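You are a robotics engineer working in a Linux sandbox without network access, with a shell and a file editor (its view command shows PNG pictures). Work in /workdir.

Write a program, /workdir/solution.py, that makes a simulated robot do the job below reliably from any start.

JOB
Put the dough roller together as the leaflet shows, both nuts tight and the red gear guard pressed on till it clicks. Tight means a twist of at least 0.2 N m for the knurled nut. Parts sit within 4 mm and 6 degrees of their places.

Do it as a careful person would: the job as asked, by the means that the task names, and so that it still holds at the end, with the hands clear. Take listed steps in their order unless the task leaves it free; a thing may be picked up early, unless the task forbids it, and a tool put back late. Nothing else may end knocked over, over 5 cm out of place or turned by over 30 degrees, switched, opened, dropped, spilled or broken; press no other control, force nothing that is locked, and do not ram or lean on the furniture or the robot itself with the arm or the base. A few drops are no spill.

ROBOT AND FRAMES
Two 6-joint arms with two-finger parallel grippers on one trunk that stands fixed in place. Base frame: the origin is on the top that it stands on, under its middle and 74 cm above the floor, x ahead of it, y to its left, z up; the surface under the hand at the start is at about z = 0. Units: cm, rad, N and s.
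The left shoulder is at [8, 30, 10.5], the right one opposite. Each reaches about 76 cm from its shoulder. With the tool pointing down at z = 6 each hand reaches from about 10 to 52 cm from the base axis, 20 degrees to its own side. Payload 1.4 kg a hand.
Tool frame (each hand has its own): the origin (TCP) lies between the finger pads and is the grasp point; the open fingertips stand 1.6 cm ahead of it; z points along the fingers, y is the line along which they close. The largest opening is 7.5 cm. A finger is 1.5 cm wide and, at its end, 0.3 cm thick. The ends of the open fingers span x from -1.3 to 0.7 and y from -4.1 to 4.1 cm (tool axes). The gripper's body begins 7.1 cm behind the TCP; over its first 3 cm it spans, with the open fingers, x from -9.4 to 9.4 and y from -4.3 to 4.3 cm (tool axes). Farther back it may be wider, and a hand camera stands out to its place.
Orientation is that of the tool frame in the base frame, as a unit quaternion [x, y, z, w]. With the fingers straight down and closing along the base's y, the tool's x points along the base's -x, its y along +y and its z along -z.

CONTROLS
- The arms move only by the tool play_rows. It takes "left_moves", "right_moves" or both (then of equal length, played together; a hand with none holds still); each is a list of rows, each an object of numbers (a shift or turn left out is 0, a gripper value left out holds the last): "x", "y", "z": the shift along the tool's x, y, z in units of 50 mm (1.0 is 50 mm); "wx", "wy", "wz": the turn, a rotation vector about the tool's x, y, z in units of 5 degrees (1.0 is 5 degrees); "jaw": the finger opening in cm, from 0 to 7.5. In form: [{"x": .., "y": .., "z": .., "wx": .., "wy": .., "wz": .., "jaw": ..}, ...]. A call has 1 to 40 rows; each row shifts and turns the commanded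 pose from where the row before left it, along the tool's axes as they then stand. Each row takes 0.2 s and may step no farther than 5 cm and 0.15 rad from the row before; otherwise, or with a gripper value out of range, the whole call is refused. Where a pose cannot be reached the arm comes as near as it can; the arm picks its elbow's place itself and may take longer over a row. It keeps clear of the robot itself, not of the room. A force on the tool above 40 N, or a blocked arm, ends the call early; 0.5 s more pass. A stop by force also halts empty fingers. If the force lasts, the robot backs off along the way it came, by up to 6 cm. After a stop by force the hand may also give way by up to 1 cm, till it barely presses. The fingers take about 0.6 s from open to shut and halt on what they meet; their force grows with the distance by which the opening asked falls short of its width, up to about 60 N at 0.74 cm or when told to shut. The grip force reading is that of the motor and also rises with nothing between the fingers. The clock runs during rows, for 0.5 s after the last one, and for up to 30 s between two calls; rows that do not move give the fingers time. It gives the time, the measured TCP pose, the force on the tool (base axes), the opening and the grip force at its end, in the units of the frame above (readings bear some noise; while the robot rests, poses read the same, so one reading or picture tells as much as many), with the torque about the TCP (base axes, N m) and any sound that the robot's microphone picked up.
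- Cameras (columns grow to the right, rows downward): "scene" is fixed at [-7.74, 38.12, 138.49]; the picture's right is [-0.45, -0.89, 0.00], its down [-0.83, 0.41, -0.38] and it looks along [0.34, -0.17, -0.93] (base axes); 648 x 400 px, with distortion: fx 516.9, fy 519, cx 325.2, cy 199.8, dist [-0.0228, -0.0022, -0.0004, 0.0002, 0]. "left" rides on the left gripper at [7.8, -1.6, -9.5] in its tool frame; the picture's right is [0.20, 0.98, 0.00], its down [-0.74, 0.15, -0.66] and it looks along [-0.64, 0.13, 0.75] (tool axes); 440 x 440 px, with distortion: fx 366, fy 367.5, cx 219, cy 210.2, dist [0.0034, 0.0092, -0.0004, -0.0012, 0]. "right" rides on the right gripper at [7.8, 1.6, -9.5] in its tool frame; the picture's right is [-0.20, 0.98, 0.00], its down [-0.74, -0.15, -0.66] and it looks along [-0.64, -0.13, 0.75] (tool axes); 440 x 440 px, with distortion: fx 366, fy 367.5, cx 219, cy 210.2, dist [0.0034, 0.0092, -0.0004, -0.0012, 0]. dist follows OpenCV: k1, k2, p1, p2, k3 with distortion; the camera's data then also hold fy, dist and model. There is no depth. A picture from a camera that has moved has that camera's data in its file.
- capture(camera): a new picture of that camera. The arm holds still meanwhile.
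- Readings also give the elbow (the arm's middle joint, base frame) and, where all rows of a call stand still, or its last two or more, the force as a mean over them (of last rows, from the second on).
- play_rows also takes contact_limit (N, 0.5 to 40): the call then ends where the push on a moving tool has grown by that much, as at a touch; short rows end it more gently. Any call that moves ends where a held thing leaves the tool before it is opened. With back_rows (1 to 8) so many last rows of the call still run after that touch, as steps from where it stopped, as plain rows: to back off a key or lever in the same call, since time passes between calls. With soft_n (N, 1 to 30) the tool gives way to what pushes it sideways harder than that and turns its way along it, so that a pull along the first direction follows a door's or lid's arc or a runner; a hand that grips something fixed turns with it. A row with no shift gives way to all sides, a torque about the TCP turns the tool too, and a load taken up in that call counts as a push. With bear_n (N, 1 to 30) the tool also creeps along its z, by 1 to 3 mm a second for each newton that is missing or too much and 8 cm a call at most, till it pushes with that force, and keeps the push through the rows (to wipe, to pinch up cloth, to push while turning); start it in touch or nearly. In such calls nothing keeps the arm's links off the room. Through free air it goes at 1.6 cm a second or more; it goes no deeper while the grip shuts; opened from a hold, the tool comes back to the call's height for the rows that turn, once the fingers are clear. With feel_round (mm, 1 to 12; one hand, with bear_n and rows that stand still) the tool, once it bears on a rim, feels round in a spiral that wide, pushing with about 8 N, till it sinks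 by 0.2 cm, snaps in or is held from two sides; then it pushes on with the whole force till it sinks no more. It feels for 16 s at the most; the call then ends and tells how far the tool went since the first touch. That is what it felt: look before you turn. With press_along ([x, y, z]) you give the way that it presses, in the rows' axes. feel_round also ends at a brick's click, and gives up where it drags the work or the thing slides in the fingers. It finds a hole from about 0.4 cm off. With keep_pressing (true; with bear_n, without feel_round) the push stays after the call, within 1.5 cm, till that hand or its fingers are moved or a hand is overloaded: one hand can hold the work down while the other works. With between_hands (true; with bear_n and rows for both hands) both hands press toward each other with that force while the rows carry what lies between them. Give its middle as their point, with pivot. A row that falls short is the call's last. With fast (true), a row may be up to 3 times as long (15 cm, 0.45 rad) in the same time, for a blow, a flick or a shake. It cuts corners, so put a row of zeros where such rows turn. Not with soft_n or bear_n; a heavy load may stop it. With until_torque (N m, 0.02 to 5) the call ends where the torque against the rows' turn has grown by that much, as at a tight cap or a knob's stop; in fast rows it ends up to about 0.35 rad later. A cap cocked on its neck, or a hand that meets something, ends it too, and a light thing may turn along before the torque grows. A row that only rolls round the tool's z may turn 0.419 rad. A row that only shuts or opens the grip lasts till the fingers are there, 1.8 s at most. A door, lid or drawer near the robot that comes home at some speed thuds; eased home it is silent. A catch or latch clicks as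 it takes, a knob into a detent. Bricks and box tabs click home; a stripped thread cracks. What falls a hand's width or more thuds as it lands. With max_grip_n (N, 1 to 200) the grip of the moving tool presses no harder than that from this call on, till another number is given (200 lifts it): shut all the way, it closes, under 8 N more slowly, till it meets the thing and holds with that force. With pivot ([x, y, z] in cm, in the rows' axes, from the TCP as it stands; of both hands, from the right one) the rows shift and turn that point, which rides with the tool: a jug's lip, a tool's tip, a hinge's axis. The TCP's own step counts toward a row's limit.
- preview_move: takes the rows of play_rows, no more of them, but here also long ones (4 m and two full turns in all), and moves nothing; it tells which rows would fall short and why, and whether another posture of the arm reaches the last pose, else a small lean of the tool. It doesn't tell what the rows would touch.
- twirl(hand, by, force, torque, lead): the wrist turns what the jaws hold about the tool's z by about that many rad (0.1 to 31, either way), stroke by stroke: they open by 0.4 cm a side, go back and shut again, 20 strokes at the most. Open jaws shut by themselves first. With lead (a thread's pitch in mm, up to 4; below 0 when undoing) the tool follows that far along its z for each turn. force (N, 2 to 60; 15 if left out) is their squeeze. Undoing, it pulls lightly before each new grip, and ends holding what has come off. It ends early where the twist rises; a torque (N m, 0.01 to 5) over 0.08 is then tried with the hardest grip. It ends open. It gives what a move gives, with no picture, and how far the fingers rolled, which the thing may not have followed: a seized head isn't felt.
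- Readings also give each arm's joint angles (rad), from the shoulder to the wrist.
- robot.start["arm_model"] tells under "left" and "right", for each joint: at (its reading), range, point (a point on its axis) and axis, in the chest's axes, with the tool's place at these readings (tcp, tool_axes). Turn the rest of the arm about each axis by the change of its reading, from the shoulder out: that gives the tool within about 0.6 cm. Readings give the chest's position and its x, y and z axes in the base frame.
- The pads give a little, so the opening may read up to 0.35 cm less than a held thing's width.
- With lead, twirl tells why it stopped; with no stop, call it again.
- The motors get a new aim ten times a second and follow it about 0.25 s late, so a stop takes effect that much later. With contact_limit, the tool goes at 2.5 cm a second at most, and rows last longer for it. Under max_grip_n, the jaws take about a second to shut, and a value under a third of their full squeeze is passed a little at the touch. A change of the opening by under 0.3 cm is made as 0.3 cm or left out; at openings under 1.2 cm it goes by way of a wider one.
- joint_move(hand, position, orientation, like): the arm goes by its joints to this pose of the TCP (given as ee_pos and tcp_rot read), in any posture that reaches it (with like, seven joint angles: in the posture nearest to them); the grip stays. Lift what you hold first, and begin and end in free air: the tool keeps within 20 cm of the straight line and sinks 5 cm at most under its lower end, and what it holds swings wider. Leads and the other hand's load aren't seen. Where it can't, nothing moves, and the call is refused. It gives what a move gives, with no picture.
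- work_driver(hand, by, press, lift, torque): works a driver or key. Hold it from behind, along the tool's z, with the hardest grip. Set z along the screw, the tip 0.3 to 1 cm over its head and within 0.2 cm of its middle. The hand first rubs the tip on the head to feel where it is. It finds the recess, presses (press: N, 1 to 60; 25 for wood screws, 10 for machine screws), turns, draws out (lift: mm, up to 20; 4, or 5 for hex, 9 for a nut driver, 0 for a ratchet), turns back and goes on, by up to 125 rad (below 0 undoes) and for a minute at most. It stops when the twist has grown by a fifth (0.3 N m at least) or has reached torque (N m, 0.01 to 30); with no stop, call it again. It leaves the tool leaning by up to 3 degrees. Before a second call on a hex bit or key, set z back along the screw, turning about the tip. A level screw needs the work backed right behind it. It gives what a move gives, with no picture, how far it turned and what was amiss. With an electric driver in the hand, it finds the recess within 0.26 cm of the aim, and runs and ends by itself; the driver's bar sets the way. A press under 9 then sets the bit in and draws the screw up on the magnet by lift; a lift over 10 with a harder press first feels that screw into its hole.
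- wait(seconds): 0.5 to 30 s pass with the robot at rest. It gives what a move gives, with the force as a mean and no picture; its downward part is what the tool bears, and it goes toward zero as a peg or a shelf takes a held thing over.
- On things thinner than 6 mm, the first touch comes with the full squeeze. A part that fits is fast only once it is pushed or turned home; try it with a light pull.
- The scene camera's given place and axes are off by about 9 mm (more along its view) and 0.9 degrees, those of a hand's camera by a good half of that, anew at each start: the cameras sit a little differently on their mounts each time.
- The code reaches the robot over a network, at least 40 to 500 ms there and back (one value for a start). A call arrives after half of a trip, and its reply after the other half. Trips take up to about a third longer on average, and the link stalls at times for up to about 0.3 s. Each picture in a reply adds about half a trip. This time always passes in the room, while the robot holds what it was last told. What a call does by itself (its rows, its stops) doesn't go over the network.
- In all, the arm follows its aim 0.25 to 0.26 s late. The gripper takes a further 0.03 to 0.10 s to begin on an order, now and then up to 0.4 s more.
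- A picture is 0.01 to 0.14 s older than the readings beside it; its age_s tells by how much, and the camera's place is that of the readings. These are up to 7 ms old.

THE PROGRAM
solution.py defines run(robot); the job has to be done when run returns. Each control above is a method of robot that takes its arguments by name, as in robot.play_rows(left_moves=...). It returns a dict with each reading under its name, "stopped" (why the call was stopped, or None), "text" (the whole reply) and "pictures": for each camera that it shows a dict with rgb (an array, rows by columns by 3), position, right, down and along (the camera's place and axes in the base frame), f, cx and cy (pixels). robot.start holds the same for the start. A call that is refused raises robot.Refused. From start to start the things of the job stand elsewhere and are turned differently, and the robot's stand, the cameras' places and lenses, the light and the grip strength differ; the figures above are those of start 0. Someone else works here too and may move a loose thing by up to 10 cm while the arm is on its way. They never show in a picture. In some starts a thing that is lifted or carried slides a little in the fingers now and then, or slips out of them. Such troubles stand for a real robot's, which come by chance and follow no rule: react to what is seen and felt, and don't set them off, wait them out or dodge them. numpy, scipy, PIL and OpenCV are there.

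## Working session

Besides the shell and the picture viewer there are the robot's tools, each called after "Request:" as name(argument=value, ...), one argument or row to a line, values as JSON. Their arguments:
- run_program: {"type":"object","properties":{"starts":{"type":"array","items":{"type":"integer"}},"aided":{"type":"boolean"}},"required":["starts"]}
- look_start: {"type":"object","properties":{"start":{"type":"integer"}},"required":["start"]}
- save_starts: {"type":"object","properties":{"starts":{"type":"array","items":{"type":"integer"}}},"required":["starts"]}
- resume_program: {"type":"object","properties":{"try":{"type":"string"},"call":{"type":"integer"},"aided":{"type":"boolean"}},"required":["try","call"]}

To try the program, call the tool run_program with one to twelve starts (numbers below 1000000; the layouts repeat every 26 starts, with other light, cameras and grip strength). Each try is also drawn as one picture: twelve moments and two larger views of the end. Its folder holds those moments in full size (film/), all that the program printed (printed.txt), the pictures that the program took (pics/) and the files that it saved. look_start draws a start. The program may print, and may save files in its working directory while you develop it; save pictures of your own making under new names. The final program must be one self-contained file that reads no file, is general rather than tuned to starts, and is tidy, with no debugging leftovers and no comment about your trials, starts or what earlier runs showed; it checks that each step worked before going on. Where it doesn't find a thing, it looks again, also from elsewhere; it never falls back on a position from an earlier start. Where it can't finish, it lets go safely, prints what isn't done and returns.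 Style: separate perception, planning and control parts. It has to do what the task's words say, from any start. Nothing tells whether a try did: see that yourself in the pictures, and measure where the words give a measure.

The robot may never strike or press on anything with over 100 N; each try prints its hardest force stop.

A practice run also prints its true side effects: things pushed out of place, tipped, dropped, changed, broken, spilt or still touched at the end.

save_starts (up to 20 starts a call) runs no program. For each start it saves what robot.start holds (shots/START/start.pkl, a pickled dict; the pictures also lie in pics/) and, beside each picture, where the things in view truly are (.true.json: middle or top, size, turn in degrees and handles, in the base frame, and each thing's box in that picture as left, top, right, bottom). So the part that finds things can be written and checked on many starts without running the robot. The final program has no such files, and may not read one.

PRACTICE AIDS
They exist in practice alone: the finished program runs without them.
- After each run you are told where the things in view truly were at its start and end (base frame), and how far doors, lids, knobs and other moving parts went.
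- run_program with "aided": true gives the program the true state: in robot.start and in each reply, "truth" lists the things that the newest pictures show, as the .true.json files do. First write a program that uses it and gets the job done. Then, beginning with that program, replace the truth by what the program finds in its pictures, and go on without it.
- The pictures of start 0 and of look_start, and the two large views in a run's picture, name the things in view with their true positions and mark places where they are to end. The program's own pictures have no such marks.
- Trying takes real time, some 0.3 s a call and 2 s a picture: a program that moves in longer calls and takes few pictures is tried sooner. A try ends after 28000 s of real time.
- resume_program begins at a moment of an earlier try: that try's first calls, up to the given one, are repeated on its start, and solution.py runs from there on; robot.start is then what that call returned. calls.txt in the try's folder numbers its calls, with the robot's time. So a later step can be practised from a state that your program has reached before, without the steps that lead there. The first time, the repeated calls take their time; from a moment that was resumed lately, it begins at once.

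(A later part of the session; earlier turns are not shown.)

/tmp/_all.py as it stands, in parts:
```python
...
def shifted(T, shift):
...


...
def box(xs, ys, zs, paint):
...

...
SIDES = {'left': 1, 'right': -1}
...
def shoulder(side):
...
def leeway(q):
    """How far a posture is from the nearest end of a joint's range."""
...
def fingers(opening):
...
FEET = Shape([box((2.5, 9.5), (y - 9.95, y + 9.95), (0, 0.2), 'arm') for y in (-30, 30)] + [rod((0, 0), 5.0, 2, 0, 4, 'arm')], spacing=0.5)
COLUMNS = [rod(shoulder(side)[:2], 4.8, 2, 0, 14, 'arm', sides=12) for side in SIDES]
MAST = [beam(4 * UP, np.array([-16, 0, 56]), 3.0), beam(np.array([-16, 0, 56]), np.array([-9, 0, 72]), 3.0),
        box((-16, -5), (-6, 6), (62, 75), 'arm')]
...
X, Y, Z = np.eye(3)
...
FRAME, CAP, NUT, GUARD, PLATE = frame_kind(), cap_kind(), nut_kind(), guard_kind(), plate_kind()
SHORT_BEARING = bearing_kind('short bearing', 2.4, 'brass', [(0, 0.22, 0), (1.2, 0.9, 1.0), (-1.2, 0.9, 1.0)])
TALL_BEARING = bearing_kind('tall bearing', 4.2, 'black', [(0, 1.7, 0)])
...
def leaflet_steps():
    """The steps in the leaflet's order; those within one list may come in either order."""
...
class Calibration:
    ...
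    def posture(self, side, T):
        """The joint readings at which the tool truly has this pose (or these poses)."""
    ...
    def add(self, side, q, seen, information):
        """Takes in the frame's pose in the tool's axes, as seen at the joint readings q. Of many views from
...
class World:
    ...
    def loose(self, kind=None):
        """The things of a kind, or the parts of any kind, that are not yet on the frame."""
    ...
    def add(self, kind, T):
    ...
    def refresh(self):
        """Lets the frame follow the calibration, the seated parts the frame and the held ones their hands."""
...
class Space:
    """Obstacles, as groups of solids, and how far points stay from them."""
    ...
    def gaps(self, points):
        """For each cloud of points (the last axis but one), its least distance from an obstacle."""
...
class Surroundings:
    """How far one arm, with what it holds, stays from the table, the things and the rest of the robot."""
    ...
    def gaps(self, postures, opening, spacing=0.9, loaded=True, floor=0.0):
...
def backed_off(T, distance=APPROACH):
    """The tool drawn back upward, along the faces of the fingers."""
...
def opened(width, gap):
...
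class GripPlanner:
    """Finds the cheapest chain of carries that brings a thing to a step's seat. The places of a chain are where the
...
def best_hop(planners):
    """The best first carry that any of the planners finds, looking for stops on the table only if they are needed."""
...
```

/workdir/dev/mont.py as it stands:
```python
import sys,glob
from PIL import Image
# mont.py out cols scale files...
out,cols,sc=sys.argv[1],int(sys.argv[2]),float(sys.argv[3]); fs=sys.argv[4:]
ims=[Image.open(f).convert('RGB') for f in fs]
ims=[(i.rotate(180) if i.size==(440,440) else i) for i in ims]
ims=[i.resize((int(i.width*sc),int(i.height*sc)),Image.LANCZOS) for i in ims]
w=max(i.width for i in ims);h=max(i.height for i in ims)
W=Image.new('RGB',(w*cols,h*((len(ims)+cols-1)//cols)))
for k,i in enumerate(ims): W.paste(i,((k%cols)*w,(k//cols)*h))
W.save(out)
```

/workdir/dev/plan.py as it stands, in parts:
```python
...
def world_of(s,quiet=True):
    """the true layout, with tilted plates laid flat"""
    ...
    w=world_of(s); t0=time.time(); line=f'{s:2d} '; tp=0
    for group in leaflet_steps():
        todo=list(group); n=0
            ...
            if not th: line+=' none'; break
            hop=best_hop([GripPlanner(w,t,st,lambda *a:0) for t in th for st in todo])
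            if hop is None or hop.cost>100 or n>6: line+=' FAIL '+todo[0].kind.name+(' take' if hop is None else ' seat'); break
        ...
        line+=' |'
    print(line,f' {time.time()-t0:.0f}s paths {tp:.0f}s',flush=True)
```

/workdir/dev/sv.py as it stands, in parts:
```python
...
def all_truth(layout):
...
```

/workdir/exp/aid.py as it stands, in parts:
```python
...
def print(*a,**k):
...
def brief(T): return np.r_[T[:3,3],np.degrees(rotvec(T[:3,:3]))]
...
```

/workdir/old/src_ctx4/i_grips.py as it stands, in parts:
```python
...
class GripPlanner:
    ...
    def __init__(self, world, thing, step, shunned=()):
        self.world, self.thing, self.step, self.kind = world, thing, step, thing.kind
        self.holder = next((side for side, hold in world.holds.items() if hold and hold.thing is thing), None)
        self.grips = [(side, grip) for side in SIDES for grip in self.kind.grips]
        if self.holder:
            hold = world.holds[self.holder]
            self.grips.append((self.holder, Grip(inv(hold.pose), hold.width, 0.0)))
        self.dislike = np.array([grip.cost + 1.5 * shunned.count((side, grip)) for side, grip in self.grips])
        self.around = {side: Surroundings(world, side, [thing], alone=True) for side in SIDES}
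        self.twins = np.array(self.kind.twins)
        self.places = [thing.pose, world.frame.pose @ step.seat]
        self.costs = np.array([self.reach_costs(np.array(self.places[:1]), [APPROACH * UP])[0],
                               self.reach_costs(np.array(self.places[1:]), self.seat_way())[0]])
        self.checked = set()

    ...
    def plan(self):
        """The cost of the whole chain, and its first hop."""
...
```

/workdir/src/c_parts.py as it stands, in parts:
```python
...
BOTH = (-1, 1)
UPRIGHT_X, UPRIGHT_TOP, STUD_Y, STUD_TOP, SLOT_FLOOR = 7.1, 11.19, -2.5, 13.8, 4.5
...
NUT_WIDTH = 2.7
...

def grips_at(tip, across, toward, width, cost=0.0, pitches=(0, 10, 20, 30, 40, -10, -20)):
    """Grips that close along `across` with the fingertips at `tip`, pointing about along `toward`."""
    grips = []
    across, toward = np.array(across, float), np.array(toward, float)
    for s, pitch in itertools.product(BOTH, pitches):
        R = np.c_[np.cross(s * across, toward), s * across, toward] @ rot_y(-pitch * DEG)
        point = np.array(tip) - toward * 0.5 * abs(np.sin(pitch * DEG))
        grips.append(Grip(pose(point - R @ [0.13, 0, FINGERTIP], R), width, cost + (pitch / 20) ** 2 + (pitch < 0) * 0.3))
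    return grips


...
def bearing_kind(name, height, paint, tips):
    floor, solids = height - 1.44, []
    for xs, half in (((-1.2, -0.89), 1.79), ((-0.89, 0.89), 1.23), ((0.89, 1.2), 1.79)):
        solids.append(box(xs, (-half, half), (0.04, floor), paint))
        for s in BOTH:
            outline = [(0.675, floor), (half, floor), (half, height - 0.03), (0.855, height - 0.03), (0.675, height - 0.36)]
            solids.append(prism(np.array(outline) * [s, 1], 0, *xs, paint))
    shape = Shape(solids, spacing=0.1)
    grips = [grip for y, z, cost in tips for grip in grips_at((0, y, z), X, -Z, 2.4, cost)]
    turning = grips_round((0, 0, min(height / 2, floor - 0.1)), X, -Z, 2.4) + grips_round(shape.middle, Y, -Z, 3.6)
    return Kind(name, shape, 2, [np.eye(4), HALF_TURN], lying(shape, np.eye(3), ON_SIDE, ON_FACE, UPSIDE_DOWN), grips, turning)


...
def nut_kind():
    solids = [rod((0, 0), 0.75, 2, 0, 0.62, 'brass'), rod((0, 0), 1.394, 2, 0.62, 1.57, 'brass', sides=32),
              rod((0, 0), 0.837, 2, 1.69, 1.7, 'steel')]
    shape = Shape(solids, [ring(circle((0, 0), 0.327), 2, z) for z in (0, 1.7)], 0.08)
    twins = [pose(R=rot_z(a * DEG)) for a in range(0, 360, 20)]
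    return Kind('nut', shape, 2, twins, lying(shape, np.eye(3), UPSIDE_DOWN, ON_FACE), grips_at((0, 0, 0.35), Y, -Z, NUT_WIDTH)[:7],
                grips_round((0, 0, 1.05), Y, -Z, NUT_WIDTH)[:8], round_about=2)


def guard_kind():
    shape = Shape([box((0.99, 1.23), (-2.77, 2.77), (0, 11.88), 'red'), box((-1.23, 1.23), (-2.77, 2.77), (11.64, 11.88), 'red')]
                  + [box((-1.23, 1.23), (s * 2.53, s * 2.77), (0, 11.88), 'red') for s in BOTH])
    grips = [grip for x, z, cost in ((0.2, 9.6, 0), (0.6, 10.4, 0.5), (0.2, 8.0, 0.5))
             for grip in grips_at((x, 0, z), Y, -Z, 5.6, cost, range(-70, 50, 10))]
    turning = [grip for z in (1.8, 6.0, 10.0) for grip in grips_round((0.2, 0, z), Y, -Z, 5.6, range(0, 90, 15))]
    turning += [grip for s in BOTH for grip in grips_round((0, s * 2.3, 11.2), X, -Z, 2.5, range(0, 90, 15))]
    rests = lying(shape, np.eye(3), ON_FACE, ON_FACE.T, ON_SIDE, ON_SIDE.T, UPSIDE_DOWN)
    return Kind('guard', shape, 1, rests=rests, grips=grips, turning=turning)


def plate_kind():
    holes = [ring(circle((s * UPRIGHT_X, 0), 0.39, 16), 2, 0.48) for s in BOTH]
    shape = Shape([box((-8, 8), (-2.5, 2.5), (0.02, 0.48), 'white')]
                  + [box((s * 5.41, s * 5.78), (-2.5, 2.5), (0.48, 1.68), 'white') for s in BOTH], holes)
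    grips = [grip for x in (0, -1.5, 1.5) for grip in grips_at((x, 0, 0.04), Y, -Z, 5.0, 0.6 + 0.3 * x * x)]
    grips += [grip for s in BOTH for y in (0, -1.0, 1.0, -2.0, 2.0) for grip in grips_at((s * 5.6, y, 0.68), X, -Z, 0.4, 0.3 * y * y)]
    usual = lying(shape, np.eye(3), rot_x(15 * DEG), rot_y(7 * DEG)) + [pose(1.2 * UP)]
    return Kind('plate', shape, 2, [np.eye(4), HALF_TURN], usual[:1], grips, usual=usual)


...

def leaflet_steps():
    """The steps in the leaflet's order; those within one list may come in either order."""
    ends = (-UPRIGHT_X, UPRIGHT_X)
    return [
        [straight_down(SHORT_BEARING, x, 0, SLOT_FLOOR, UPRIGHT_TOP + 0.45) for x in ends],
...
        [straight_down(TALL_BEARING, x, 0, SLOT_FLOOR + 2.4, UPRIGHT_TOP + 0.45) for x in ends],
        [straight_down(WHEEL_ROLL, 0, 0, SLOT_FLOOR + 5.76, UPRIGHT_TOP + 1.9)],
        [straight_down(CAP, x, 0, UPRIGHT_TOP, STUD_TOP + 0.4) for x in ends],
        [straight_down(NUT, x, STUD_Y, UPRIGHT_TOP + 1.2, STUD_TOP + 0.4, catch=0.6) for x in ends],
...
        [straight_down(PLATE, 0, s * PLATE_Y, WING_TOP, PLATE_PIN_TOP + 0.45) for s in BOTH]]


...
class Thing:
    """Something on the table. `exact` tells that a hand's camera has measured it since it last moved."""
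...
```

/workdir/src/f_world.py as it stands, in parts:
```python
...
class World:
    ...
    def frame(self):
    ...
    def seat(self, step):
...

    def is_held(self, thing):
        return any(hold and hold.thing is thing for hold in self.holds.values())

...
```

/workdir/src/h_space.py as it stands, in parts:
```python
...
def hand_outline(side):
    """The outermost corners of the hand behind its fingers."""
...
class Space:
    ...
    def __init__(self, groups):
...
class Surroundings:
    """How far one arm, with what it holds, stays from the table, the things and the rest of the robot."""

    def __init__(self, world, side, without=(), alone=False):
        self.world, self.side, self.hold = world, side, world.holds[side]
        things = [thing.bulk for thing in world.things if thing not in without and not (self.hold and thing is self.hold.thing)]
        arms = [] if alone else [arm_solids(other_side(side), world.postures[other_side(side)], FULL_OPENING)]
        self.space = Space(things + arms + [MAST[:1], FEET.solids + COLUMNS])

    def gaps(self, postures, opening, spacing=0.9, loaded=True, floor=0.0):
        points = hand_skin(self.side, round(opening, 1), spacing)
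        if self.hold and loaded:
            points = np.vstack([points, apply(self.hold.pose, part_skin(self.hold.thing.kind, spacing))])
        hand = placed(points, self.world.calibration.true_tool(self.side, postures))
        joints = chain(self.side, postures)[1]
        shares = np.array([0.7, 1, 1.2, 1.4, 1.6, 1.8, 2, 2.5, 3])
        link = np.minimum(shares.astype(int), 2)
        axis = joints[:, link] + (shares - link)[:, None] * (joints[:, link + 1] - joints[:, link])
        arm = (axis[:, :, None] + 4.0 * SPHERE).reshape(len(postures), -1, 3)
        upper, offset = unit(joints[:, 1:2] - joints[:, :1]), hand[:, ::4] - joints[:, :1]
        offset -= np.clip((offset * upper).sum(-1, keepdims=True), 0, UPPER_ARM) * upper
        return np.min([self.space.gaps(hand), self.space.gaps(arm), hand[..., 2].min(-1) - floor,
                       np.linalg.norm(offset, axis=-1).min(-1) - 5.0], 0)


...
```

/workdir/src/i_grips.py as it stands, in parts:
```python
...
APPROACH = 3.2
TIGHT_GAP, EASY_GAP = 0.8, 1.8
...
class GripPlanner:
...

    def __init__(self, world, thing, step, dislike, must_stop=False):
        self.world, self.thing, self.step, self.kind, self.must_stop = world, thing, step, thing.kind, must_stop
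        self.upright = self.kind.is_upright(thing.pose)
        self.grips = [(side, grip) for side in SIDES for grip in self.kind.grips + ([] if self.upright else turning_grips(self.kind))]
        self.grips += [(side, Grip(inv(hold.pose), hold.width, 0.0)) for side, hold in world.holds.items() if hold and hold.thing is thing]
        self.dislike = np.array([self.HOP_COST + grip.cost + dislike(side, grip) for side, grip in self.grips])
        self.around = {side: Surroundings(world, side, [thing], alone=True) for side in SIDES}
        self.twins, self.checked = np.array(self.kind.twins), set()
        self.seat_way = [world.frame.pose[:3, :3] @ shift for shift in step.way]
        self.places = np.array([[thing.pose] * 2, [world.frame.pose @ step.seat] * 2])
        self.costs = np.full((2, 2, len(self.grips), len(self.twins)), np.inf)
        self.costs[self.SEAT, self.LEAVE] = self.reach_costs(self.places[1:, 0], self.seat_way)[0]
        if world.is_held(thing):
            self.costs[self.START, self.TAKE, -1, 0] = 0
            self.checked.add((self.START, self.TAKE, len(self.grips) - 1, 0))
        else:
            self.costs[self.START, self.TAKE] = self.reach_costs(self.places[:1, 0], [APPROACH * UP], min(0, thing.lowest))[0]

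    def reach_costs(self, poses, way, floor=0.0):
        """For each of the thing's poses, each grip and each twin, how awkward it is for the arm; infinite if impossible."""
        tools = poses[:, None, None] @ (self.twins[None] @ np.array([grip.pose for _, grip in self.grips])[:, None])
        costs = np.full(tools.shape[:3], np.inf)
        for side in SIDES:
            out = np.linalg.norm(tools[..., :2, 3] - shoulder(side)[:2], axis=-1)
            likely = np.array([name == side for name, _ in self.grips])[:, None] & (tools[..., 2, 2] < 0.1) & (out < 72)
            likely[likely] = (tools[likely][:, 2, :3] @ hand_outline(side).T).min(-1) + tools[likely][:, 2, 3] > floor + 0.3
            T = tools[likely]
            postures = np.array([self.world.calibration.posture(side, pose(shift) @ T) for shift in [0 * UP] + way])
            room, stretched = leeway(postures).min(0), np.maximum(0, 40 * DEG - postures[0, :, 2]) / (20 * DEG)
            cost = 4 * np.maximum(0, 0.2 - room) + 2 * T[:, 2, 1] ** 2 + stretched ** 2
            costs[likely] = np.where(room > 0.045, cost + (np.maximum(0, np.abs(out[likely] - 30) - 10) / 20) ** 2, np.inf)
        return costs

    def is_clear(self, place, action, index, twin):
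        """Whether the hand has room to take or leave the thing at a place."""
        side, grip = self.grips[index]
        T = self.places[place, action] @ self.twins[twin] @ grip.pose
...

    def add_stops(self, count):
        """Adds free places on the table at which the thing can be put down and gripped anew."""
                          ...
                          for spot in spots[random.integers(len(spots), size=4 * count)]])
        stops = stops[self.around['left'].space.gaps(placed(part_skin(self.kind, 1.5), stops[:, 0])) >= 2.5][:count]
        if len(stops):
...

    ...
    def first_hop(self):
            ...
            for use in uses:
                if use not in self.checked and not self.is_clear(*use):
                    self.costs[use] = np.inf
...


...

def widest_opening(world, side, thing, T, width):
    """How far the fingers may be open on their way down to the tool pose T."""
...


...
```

```bash
cd /workdir/dev; cat > t1.py <<'EOF'
from sv import *
for s in (19,6,14,17,18,2,5,23,11):
    print(s,' '.join(f"{t['name'][:3]+t['name'].split()[-1][:3]}({t['centre'][0]:.0f},{t['centre'][1]:.0f},{t['yaw']:.0f}"+(f",t{t['tilt']}" if t['tilt'] and 'roll' not in t['name'] else '')+')' for t in all_truth(s)))
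EOF
python t1.py; python mont.py /tmp/m.png 2 1.2 ../shots/19/pics/000_scene.png ../shots/14/pics/000_scene.png ../shots/5/pics/000_scene.png ../shots/20/pics/000_scene.png
```

```text
19 rolfra(45,25,85) shobea(44,-4,175) talbea(30,18,149) beacap(30,5,175) shobea(30,-9,-135) talbea(21,22,31) beacap(21,-6,87) plarol(68,15,-162) hanrol(73,7,-162) feepla(6,13,8,t24) feepla(20,-3,64,t7) knunut(61,-18,91) knunut(74,25,69) geagua(45,8,32) lealea(40,-34,-176) rolres(70,11,-162)
6 rolfra(33,24,-2) shobea(14,-26,162) talbea(42,-15,18) beacap(53,1,-18) shobea(15,-1,25) talbea(5,14,-107) beacap(25,-22,133) plarol(27,51,-84) hanrol(36,54,-84) feepla(30,-20,-66,t21) feepla(43,6,172) knunut(15,27,-174) knunut(50,30,2) geagua(20,52,-25) rolpin(62,-38,0) plares(40,-5,-90)
14 rolfra(25,-4,118) shobea(14,-43,131) talbea(30,-32,108) beacap(50,-9,125) shobea(44,-20,109) beacap(28,-22,110) plarol(34,24,-99) hanrol(43,24,-99) feepla(43,-44,-58,t5) feepla(53,-28,0,t8) knunut(47,4,61) knunut(42,-2,34) geagua(60,7,110) rolres(39,24,-99) plares(46,-33,-81) lealea(76,-7,-93)
17 rolfra(33,33,-92) shobea(42,1,-162) talbea(20,33,-78) beacap(19,9,-179) shobea(40,18,-111) talbea(48,1,-61) beacap(20,-11,136) plarol(29,68,-97) hanrol(38,69,-97) feepla(33,10,91) feepla(51,26,-67) knunut(40,49,123) knunut(49,45,108) geagua(11,64,106) plares(45,10,-90) rolpin(67,-23,0)
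18 rolfra(29,-21,-90) shobea(45,-17,137) talbea(45,-58,162) beacap(13,-16,-96) shobea(16,-38,69) talbea(27,-67,-2) beacap(13,-68,23) plarol(43,2,-73) hanrol(51,7,-73) feepla(37,-46,-24,t10) feepla(55,-47,143,t6) knunut(10,-2,-150) knunut(29,-6,131) geagua(22,7,133) rolres(47,4,-73) plares(43,-43,-84)
2 rolfra(27,9,94) shobea(11,-17,168) talbea(12,-8,11) beacap(30,-13,98) shobea(58,-6,-170) talbea(20,-26,69) beacap(42,-21,36) plarol(34,39,-96) hanrol(43,40,-96) feepla(51,-20,7,t4) feepla(50,12,-117) knunut(24,46,149) geagua(55,28,31) rolres(38,40,-96) plares(45,-10,-90) rolpin(67,-43,0) knunut(20,40,25)
5 rolfra(56,17,92) shobea(36,21,67) talbea(53,-2,-175) beacap(18,20,-157) shobea(29,6,177) talbea(33,-30,-87) beacap(17,3,-9) plarol(38,39,-79) hanrol(47,42,-79) feepla(25,-28,92) feepla(50,-18,106,t17) knunut(24,17,-66) knunut(38,64,98) geagua(26,42,-179) rolres(43,40,-79) plares(39,-14,-66)
23 rolfra(53,-19,101) shobea(59,-41,-84) talbea(30,-44,71) beacap(22,-12,117) shobea(38,-31,126) beacap(18,-62,149) plarol(42,10,-59) hanrol(49,17,-59) feepla(30,-20,-179) feepla(42,-53,-177) knunut(22,26,165) knunut(29,5,156) geagua(20,8,164) plares(45,-40,-90) rolres(46,14,-59) lealea(76,-11,-88)
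11 rolfra(25,36,175) shobea(57,2,140) talbea(11,-2,-35) beacap(22,18,-90) shobea(24,13,169) talbea(42,38,-87) beacap(33,-4,154) plarol(46,54,-99) hanrol(55,55,-99) feepla(35,12,59,t11) feepla(58,20,66) knunut(20,50,-127) knunut(30,63,98) geagua(25,73,20) plares(42,8,-89) rolpin(67,-23,0)
```

View /tmp/m.png

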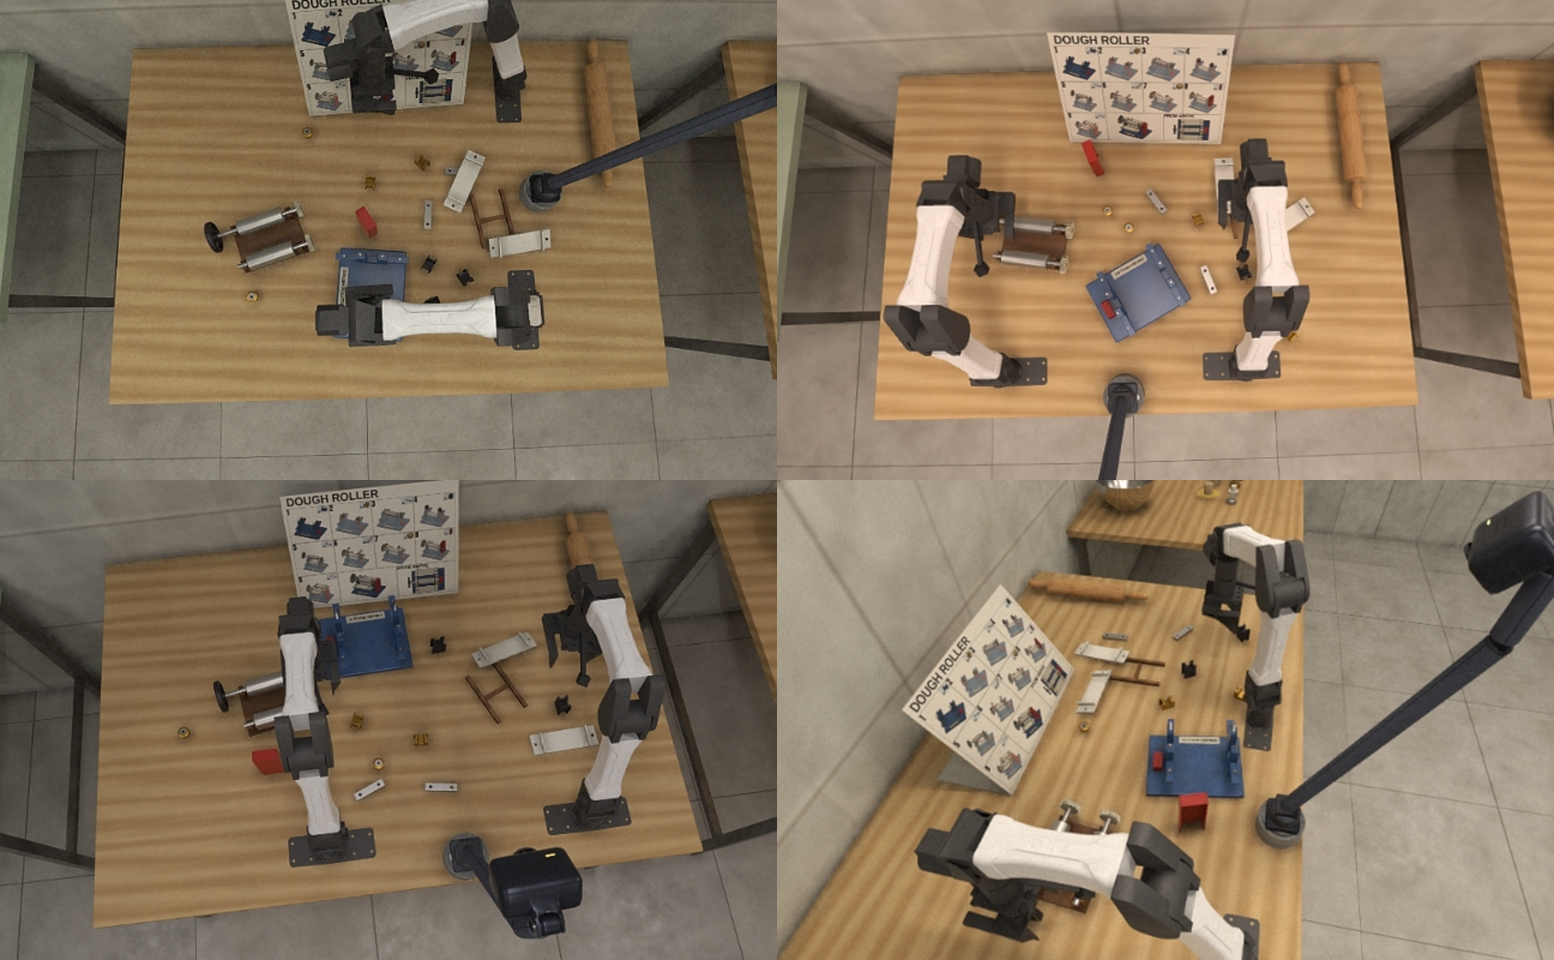

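```bash
cd /workdir/dev; cat > plan2.py <<'EOF'
from plan import *
def diagnose(w,th,st,place):
    P=GripPlanner(w,th,st,lambda *a:0); ok=np.argwhere(np.isfinite(P.costs[place,place])); X=P.places[place,place]
    print('  ','seat' if place else 'at',brief(X)[[0,1,2,5]].round(1),'r',[round(float(np.linalg.norm(X[:2,3]-shoulder(h)[:2])),1) for h in SIDES],'kin ok',len(ok),'of',P.costs[0,0].size)
    best=[]
    for i,t in ok:
        side,g=P.grips[i]; T=X@P.twins[t]@g.pose; q=w.calibration.posture(side,np.array([T,backed_off(T,1.6),backed_off(T)] if not place else [T]+[shifted(T,s) for s in P.seat_way])); A=P.around[side]
        best.append((A.gaps(q,opened(g.width,.8),.35,False,-.2).min(),i,t,q))
    for gap,i,t,q in sorted(best,key=lambda b:-b[0])[:2]:
        side,g=P.grips[i]; out=[]; A=Surroundings(w,side,[th],alone=True); A.space=Space([[box((900,901),(0,1),(0,1),'')]]); own=A.gaps(q,opened(g.width,.8),.35,False,-.2).min()
        for o in w.things+['robot']:
            if o is th: continue
            A.space=Space([FEET.solids+COLUMNS,MAST[:1]] if o=='robot' else [o.bulk]); x=A.gaps(q,opened(g.width,.8),.35,False,-.2).min()
            if x<min(.6,own-.01): out.append((o if isinstance(o,str) else o.kind.name,round(float(x),2)))
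        print('      best gap',round(gap,2),side,'own',round(own,2),out,np.degrees(q[0]).round(0))
def world_at(s,kind):
    w=world_of(s)
    for g in leaflet_steps():
        if g[0].kind is kind: return w,g
        for st in g:
            L=w.loose(st.kind)
            if not L: w.add(st.kind,np.eye(4))
            w.seated[st]=w.loose(st.kind)[0]; w.refresh()
if __name__=='__main__':
  for s,kind in [(6,NUT),(14,CAP),(17,TALL_BEARING),(18,NUT),(19,GUARD),(20,SHORT_BEARING),(24,SHORT_BEARING),(5,GUARD),(11,GUARD),(23,GUARD),(5,PLATE),(23,PLATE)]:
    w,g=world_at(s,kind); print(s,kind.name)
    for th in w.loose(kind):
        for st in g:
            hop=best_hop([GripPlanner(w,th,st,lambda *a:0)])
            if hop is None: diagnose(w,th,st,0); break
            if hop.cost>100 and th is w.loose(kind)[0]: diagnose(w,th,st,1)
EOF
python plan2.py
```

```text
6 nut
   at [  14.6   26.8    0.1 -174. ] r [9.2, 57.4] kin ok 86 of 252
      best gap -0.19 right own 0.58 [('handwheel roll', -0.19), ('robot', -0.06)] [ 84.  44.  74.  23. 101.  14.]
      best gap -0.33 right own 0.58 [('handwheel roll', -0.33), ('robot', -0.06)] [83. 55. 50. 46. 98. 15.]
14 cap
   at [ 28.1 -22.4   0.  110. ] r [56.9, 23.4] kin ok 28 of 224
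      best gap 0.05 right own 0.39 [('handwheel roll', 0.05)] [19. 31. 96. 72. 90. -1.]
      best gap 0.05 right own 0.39 [('handwheel roll', 0.05)] [19. 31. 96. 72. 90. -1.]
17 tall bearing
   at [ 20.2  33.2   0.  -78. ] r [14.6, 64.8] kin ok 14 of 56
      best gap -0.09 left own 0.34 [('plain roll', -0.09)] [-12.  -3. 132.  61.  90.  -0.]
      best gap -0.09 left own 0.34 [('plain roll', -0.09)] [-12.  -3. 132.  61.  90.  -0.]
18 nut
   at [ 29.2  -5.5   0.1 131. ] r [42.4, 33.7] kin ok 142 of 252
      best gap -0.36 right own 0.59 [('handwheel roll', -0.36)] [47. 38. 81. 71. 91. -4.]
      best gap -0.5 right own 0.59 [('handwheel roll', -0.5), ('guard', -0.11)] [ 60.  35.  88.  69. 105. -49.]
19 guard
   at [45.2  7.9  0.  32. ] r [45.0, 54.5] kin ok 32 of 144
      best gap -0.02 left own 3.0 [('handwheel roll', -0.02)] [  53.   33.  102.   32.  159. -103.]
      best gap -0.02 left own 2.39 [('handwheel roll', -0.02)] [  53.   35.  103.   29.  159. -103.]
20 short bearing
   at [  11.3  -36.9    0.  -111. ] r [67.1, 8.7] kin ok 44 of 168
      best gap -3.09 right own -3.09 [] [-52. -48. 155.  65.  85. -31.]
      best gap -3.09 right own -3.09 [] [-52. -48. 155.  65.  85. -31.]
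24 short bearing
   at [ 14.6 -31.5   0.  132. ] r [62.1, 8.7] kin ok 56 of 168
      best gap -1.6 right own -1.6 [] [  7. -33. 153.  60.  90. -35.]
      best gap -1.6 right own -1.6 [] [  7. -33. 153.  60.  90. -35.]
5 guard
   seat [56.1 25.9  1.4 92. ] r [50.3, 75.1] kin ok 0 of 144
11 guard
   seat [ 16.   36.5   1.4 175. ] r [11.9, 67.2] kin ok 3 of 144
      best gap 0.03 left own 0.32 [('nut', 0.03)] [-41. -44. 134.  75.  76. -44.]
      best gap -0.44 left own 0.22 [('cap', -0.35), ('nut', -0.44)] [-23. -26. 128.  78.  90. -28.]
23 guard
   seat [ 51.5 -10.3   1.4 101. ] r [60.8, 49.6] kin ok 0 of 144
5 plate
   seat [63.  16.   7.4 92. ] r [58.7, 73.3] kin ok 20 of 728
      best gap -0.34 left own 3.0 [('frame', 0.44), ('cap', 0.42), ('nut', -0.34), ('guard', 0.58)] [10. 48. 50. 43. 97.  9.]
      best gap -0.34 left own 3.0 [('frame', 0.44), ('cap', 0.42), ('nut', -0.34), ('guard', 0.58)] [10. 48. 50. 43. 97.  9.]
23 plate
   seat [ 59.9 -19.1   7.4 101. ] r [72.9, 55.0] kin ok 36 of 728
      best gap -0.09 right own 3.0 [('frame', 0.29), ('cap', 0.58), ('nut', -0.09)] [ 5. 52. 38. 60. 87. -5.]
      best gap -0.09 right own 3.0 [('frame', 0.29), ('cap', 0.58), ('nut', -0.09)] [ 5. 52. 38. 60. 87. -5.]
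```

```bash
cd /workdir
python - <<'EOF'
p='src/c_parts.py'; s=open(p).read()
s=s.replace("pitches=(0, 10, 20, 30, 40, -10, -20)):","pitches=(0, 10, 20, 30, 40, -10, -20, -30)):")
s=s.replace('''    grips = [grip for y, z, cost in tips for grip in grips_at((0, y, z), X, -Z, 2.4, cost)]
''','''    grips = [grip for y, z, cost in tips for grip in grips_at((0, y, z), X, -Z, 2.4, cost)]
    grips += [grip for x in (-1.05, 1.05) for grip in grips_at((x, 0, tips[0][1]), Y, -Z, 3.6, 2.0)]
''')
s=s.replace("grips_at((0, 0, 0.35), Y, -Z, NUT_WIDTH)[:7]","grips_at((0, 0, 0.35), Y, -Z, NUT_WIDTH)[:8]")
s=s.replace('''    grips = [grip for x, z, cost in ((0.2, 9.6, 0), (0.6, 10.4, 0.5), (0.2, 8.0, 0.5))
             for grip in grips_at((x, 0, z), Y, -Z, 5.6, cost, range(-70, 50, 10))]
''','''    grips = [grip for x, z, cost in ((0.2, 9.6, 0), (0.6, 10.4, 0.5), (0.2, 8.0, 0.5), (0.9, 10.8, 1.2))
             for grip in grips_at((x, 0, z), Y, -Z, 5.6, cost, range(-70, 50, 10))]
    grips += [grip for s in BOTH for grip in grips_at((0, s * 1.9, 10.9), X, -Z, 2.5, 2.0, range(-30, 70, 10))]
''')
s=s.replace('''    grips += [grip for s in BOTH for y in (0, -1.0, 1.0, -2.0, 2.0) for grip in grips_at((s * 5.6, y, 0.68), X, -Z, 0.4, 0.3 * y * y)]
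''','''    grips += [grip for s in BOTH for y in (0, -1.0, 1.0, -2.0, 2.0)
              for grip in grips_at((s * 5.6, y, 0.68), X, -Z, 0.4, 0.3 * y * y, (0, 10, 20, 27, 32, 36, 40, -10, -20))]
''')
s=s.replace('''def leaflet_steps():
    """The steps in the leaflet's order; those within one list may come in either order."""
    ends = (-UPRIGHT_X, UPRIGHT_X)
    return [
''','''# The steps in the leaflet's order; those within one list may come in either order.
ENDS = (-UPRIGHT_X, UPRIGHT_X)
STAGES = [
''')
a=s.index("STAGES = [\n")+len("STAGES = [\n"); b=s.index("\n\n\n",a)
s=s[:a]+'\n'.join(l[4:] for l in s[a:b].split('\n')).replace('in ends','in ENDS')+s[b:]
open(p,'w').write(s)

p='src/h_space.py'; s=open(p).read()
s=s.replace('''    def __init__(self, world, side, without=(), alone=False):''','''    def __init__(self, world, side, without=(), alone=False, to_come=()):''')
s=s.replace('''        things = [thing.bulk for thing in world.things if thing not in without and not (self.hold and thing is self.hold.thing)]''','''        things = [thing.bulk for thing in (*world.things, *to_come) if thing not in without and not world.is_held(thing)]''')
s=s.replace('''    """How far one arm, with what it holds, stays from the table, the things and the rest of the robot."""''','''    """How far one arm, with what it holds, stays from the table, the things there and to come, and the rest of the robot."""''')
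open(p,'w').write(s)

p='src/f_world.py'; s=open(p).read()
s=s.replace('''    def is_held(self, thing):''','''    def open_steps(self, kind):
        return [step for stage in STAGES for step in stage if step.kind is kind and step not in self.seated]

    def due_before(self, kind):
        """The parts that are yet to go on the frame before those of a kind do, as they will sit there."""
        earlier = itertools.takewhile(lambda stage: stage[0].kind is not kind, STAGES)
        return [Thing(step.kind, self.seat(step)) for stage in earlier for step in stage if step not in self.seated]

    def is_held(self, thing):''')
open(p,'w').write(s)

p='src/i_grips.py'; s=open(p).read()
s=s.replace('''        self.world, self.thing, self.step, self.kind, self.must_stop = world, thing, step, thing.kind, must_stop
''','''        self.world, self.thing, self.step, self.kind = world, thing, step, thing.kind
        to_come = world.due_before(self.kind)
        self.must_stop = must_stop or bool(to_come)
''')
s=s.replace('''        self.around = {side: Surroundings(world, side, [thing], alone=True) for side in SIDES}
''','''        self.now = self.surroundings()
        self.later = self.surroundings(to_come=to_come) if to_come else self.now
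''')
s=s.replace('''    def reach_costs(self, poses, way, floor=0.0):''','''    def surroundings(self, without=(), to_come=()):
        return {side: Surroundings(self.world, side, [self.thing, *without], True, to_come) for side in SIDES}

    def reach_costs(self, poses, way, floor=0.0):''')
old=s[s.index("    def is_clear("):s.index("    def add_stops(")]
new='''    def room(self, around, place, action, index, twin):
        """How much room the hand has to spare when it takes or leaves the thing at a place."""
        side, grip = self.grips[index]
        T = self.places[place, action] @ self.twins[twin] @ grip.pose
        tools = [T, backed_off(T, APPROACH / 2), backed_off(T)]
        if place == self.SEAT:
            tools = [T] + [shifted(T, share * shift) for shift in self.seat_way for share in (0.5, 1)]
        postures = self.world.calibration.posture(side, np.array(tools))
        if leeway(postures).min() < 0.02:
            return -np.inf
        gaps = around[side].gaps(postures, opened(grip.width, TIGHT_GAP), 0.35, loaded=False, floor=-np.inf)
        return gaps.min() - (0.08 if place == self.SEAT else 0.15)

    def room_to_take(self, around, enough):
        """The most room that any grip has where the thing lies, up to what is enough."""
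        best, costs = -np.inf, self.costs[self.START, self.TAKE] + self.dislike[:, None]
        for flat in np.argsort(costs, None)[:np.isfinite(costs).sum()]:
            best = max(best, self.room(around, self.START, self.TAKE, *np.unravel_index(flat, costs.shape)))
            if best >= enough:
                return enough
        return best

'''
s=s.replace(old,new)
s=s.replace("self.around['left'].space","self.later['left'].space")
s=s.replace("if use not in self.checked and not self.is_clear(*use):","if use not in self.checked and self.room(self.now if use[0] == self.START else self.later, *use) < 0:")
s=s.replace('''            likely[likely] = (tools[likely][:, 2, :3] @ hand_outline(side).T).min(-1) + tools[likely][:, 2, 3] > floor + 0.3
''','''            T = tools[likely]
            low = [(T[:, 2, :3] @ points.T).min(-1) + T[:, 2, 3] - floor for points in (hand_outline(side), fingers(3.0).corners)]
            likely[likely] = (low[0] > 0.3) & (low[1] > -0.3)
''')
s=s.replace('''def widest_opening(''','''def about_to_be_shut_in(world):
    """A loose part that can be gripped now, but hardly once the parts that come before it are on the frame."""
    for thing in world.loose():
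        if np.linalg.norm(thing.middle - world.frame.middle) < 30 and world.due_before(thing.kind):
            planner = GripPlanner(world, thing, world.open_steps(thing.kind)[0])
            later = planner.room_to_take(planner.later, 0.4)
            if later < 0.4 and planner.room_to_take(planner.now, 0.6) > max(0, later + 0.1):
                return thing
    return None


def crowding(world, thing):
    """A loose part that leaves the hand no room to grip the thing."""
    planner = GripPlanner(world, thing, world.open_steps(thing.kind)[0])
    near = [other for other in world.loose() if other is not thing and np.linalg.norm(other.middle - thing.middle) < 20]
    near.sort(key=lambda other: np.linalg.norm(other.middle - thing.middle))
    return next((other for other in near if planner.room_to_take(planner.surroundings([other]), 0.1) > 0), None)


def widest_opening(''')
s=s.replace("def __init__(self, world, thing, step, dislike, must_stop=False):","def __init__(self, world, thing, step, dislike=lambda side, grip: 0, must_stop=False):")
open(p,'w').write(s)

p='dev/plan.py'; s=open(p).read()
s=s.replace("for group in leaflet_steps():","for group in STAGES:")
s=s.replace("hop=best_hop([GripPlanner(w,t,st,lambda *a:0) for t in th for st in todo])","""t2=time.time(); e=about_to_be_shut_in(w); te+=time.time()-t2
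            if e: line+=' ['+e.kind.name+']'; th=[e]
            hop=best_hop([GripPlanner(w,t,st) for t in th for st in w.open_steps(t.kind)])""").replace("tp=0","tp=te=0").replace("paths {tp:.0f}s","paths {tp:.0f}s ahead {te:.0f}s").replace("n>6","n>8")
open(p,'w').write(s)
EOF
sed -n '/^# The steps in/,/^@dataclass/p' src/c_parts.py; cd dev; (python plan.py $(seq 0 2 25) > /tmp/p0.txt 2>&1 &  python plan.py $(seq 1 2 25) > /tmp/p1.txt 2>&1; wait); cat /tmp/p0.txt /tmp/p1.txt | sort -n
```

```text
# The steps in the leaflet's order; those within one list may come in either order.
ENDS = (-UPRIGHT_X, UPRIGHT_X)
STAGES = [
    [straight_down(SHORT_BEARING, x, 0, SLOT_FLOOR, UPRIGHT_TOP + 0.45) for x in ENDS],
    [straight_down(PLAIN_ROLL, 0, 0, SLOT_FLOOR + 1.56, UPRIGHT_TOP + 1.2, SLOT_FLOOR + 4.6)],
    [straight_down(TALL_BEARING, x, 0, SLOT_FLOOR + 2.4, UPRIGHT_TOP + 0.45) for x in ENDS],
    [straight_down(WHEEL_ROLL, 0, 0, SLOT_FLOOR + 5.76, UPRIGHT_TOP + 1.9)],
    [straight_down(CAP, x, 0, UPRIGHT_TOP, STUD_TOP + 0.4) for x in ENDS],
    [straight_down(NUT, x, STUD_Y, UPRIGHT_TOP + 1.2, STUD_TOP + 0.4, catch=0.6) for x in ENDS],
    [Step(GUARD, pose((10.2, 0, BASE_TOP)), [np.array([2.6, 0, 1.8]), np.array([0, 0, 1.8])], catch=0.5)],
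    [straight_down(PLATE, 0, s * PLATE_Y, WING_TOP, PLATE_PIN_TOP + 0.45) for s in BOTH]]


@dataclass(eq=False)
Still running in the background as job /tmp/bash_jobs.1000/6dfcb3701e5f (pid 5400).
```

```bash
cat /tmp/p0.txt /tmp/p1.txt | sort -n; ps aux | grep plan.py | head
```

```text
 0  L0.3 R2.6 | L0.4 | L0.5 R3.2 L0.3 | L0.4 | L0.3 L1.0 | L0.2s42 L0.2s41 | L3.0 | L0.4 R5.6 L0.0 |  54s paths 38s ahead 6s
 1  R3.0 L0.1 L5.5 L0.2 | L0.5 | L0.2 L0.5 | L0.6 | L0.3 L1.2 | L0.2s42 L0.4s33 | L0.9 | L0.8 L8.9 L0.1 |  77s paths 55s ahead 8s
 2  L0.4 R8.2 R0.3 | L0.4 | L0.2 R0.6 | L0.1 | R0.6 L3.2 | L0.2s42 L0.5s30 | L5.8 L0.9 | L0.4 R0.4 |  39s paths 30s ahead 3s
 3  L0.1 R5.7 L0.1 | L0.4 | L0.2 L0.3 | L0.7 | L0.2 L0.4 | L0.2s42 L1.5s43 | L4.2 | L0.0 L1.6 |  45s paths 31s ahead 4s
 4  L0.1 L0.5 | L3.6 L0.4 | L0.3 L0.7 | L3.5 L0.1 | L0.5 R4.1 L0.7 | L3.1s41 none | L4.2 L3.3 L3.3 L3.3 L3.3 L3.3 L3.3 L3.3 FAIL guard seat | L3.0 L2.7 L2.7 L2.7 L2.7 L2.7 L2.7 L2.7 FAIL plate seat |  62s paths 23s ahead 5s
 5  L2.5 L3.7 | L1.1 | R5.6 L2.5 R10.5 L4.5 | L0.8 | L1.7 L5.7 L2.8 | L2.6s19 L4.7s12 | L3.7 | R3.7 L0.6 FAIL plate seat |  23s paths 9s ahead 1s
 6  [nut] R7.7 L0.2 R5.5 L0.3 | L3.7 L0.4 | L0.4 L3.4 | L0.7 | R3.5 L0.5 R6.3 L0.6 | L0.3s43 L0.3s34 | L0.6 | L0.0 L2.7 |  46s paths 27s ahead 8s
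 7  R0.1 R0.4 | L1.1 | R0.4 R0.4 | L1.0 | R0.5 R0.6 | R0.2s40 R1.3s43 | R1.3 | R0.0 R0.0 |  25s paths 18s ahead 3s
 8  R0.2 R4.9 | L0.4 | R0.2 R0.7 | L0.1 | R0.2 L0.8 | L0.2s41 L0.3s41 | L3.0 | R0.3 L1.2 |  23s paths 13s ahead 4s
 9  R0.3 R0.4 | R4.5 R0.4 | R0.2 R0.3 | R1.9 | R0.3 R1.4 | R0.2s41 R0.3s42 | L3.5 R0.3 | R0.0 R0.6 |  49s paths 32s ahead 5s
10  L2.3 R3.4 L0.3 | L0.4 | L0.3 L1.2 | L0.4 | L1.4 R3.6 L0.7 | L0.2s41 L0.5s31 | L3.5 | R1.3 R3.1 |  26s paths 16s ahead 5s
11  L0.1 L8.5 L0.6 | L0.6 | L0.3 L4.6 L0.7 | L1.1 | L0.5 L0.8 | L0.2s41 L0.5s34 | L17.5 R12.4 | L0.0 L1.3 |  39s paths 25s ahead 5s
12  L0.2 R3.6 L0.6 | L0.4 | L0.2 L4.8 | L0.1 | L0.3 R3.6 L0.9 | L0.2s41 L2.7s27 | L0.9 | R1.1 L1.7 |  38s paths 28s ahead 4s
13  L0.3 L0.3 | L0.7 | L0.2 L0.2 | L1.2 | L0.3 L0.4 | L0.2s41 L0.7s41 | L0.4 | L0.3 L1.8 |  31s paths 23s ahead 4s
14  [cap] R3.0 R0.2 R0.3 | L0.4 | R0.2 none | L3.3 L3.1 L3.1 L3.1 L3.1 L3.1 L3.1 L3.1 FAIL handwheel roll seat | R2.9 R2.9 R2.9 R2.9 R2.9 R2.9 R2.9 R2.9 FAIL cap seat | R3.0 R2.9 R2.9 R2.9 R2.9 R2.9 R2.9 R2.9 FAIL nut seat | L12.9 L4.6 L3.5 L3.5 L3.5 L3.5 L3.5 L3.5 FAIL guard seat | R3.1 R3.0 R3.0 R3.0 R3.0 R3.0 R3.0 R3.0 FAIL plate seat |  118s paths 20s ahead 29s
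15  L0.2 L0.3 | L0.5 | L0.2 L0.2 | L0.8 | L0.2 L0.4 | L0.2s41 L0.2s41 | L1.3 | L1.4 L3.2 |  37s paths 31s ahead 3s
16  L0.1 L1.0 | L0.4 | L0.3 R1.1 | L0.1 | L0.2 R1.2 | L0.2s41 L0.4s40 | L0.9 | R0.4 R1.1 |  23s paths 15s ahead 4s
17  [nut] L2.9 L0.1 L0.3 | L0.4 | L2.5 L5.2 L0.3 | L0.6 | L0.2 L0.3 | L0.2s41 L0.3s41 | L0.4 | L0.1 L0.9 |  57s paths 35s ahead 12s
18  [nut] R2.9 R0.1 R5.1 R0.1 | R0.7 | R0.3 R0.7 | R1.3 | R0.2 R0.3 | R0.2s41 R0.2s42 | R1.1 | R0.0 R1.4 |  42s paths 16s ahead 14s
19  L0.3 R3.4 L0.3 | L3.8 | L0.4 L3.3 L0.6 | L5.7 | L0.4 L1.0 | R6.9 L1.0s25 FAIL nut take | L7.4 L4.1 L4.1 L4.1 L4.1 L4.1 L4.1 L4.1 FAIL guard seat | L3.4 L3.3 L3.3 L3.3 L3.3 L3.3 L3.3 L3.3 FAIL plate seat |  70s paths 18s ahead 7s
20  R0.1 FAIL short bearing take | L3.3 L3.2 L3.2 L3.2 L3.2 L3.2 L3.2 L3.2 FAIL plain roll seat | R3.1 R2.9 R2.9 R2.9 R2.9 R2.9 R2.9 R2.9 FAIL tall bearing seat | L3.8 L4.0 L4.0 L4.0 L4.0 L4.0 L4.0 L4.0 FAIL handwheel roll seat | R3.3 R3.1 R3.1 R3.1 R3.1 R3.1 R3.1 R3.1 FAIL cap seat | R3.1 R2.9 R2.9 R2.9 R2.9 R2.9 R2.9 R2.9 FAIL nut seat | L3.5 R3.3 L3.2 L3.2 L3.2 L3.2 L3.2 L3.2 FAIL guard seat | R3.1 R2.7 R2.7 R2.7 R2.7 R2.7 R2.7 R2.7 FAIL plate seat |  77s paths 10s ahead 18s
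21  L1.1 R3.4 L0.6 | L0.4 | R1.0 R4.9 L0.3 | L0.2 | L0.7 none | L3.0 L2.9 L2.9 L2.9 L2.9 L2.9 L2.9 L2.9 FAIL nut seat | L4.3 L4.0 L4.0 L4.0 L4.0 L4.0 L4.0 L4.0 FAIL guard seat | R2.8 R2.7 R2.7 R2.7 R2.7 R2.7 R2.7 R2.7 FAIL plate seat |  74s paths 15s ahead 23s
agent     5430  0.0  0.0   4320  2680 ?        S    10:17   0:00 grep plan.py
```

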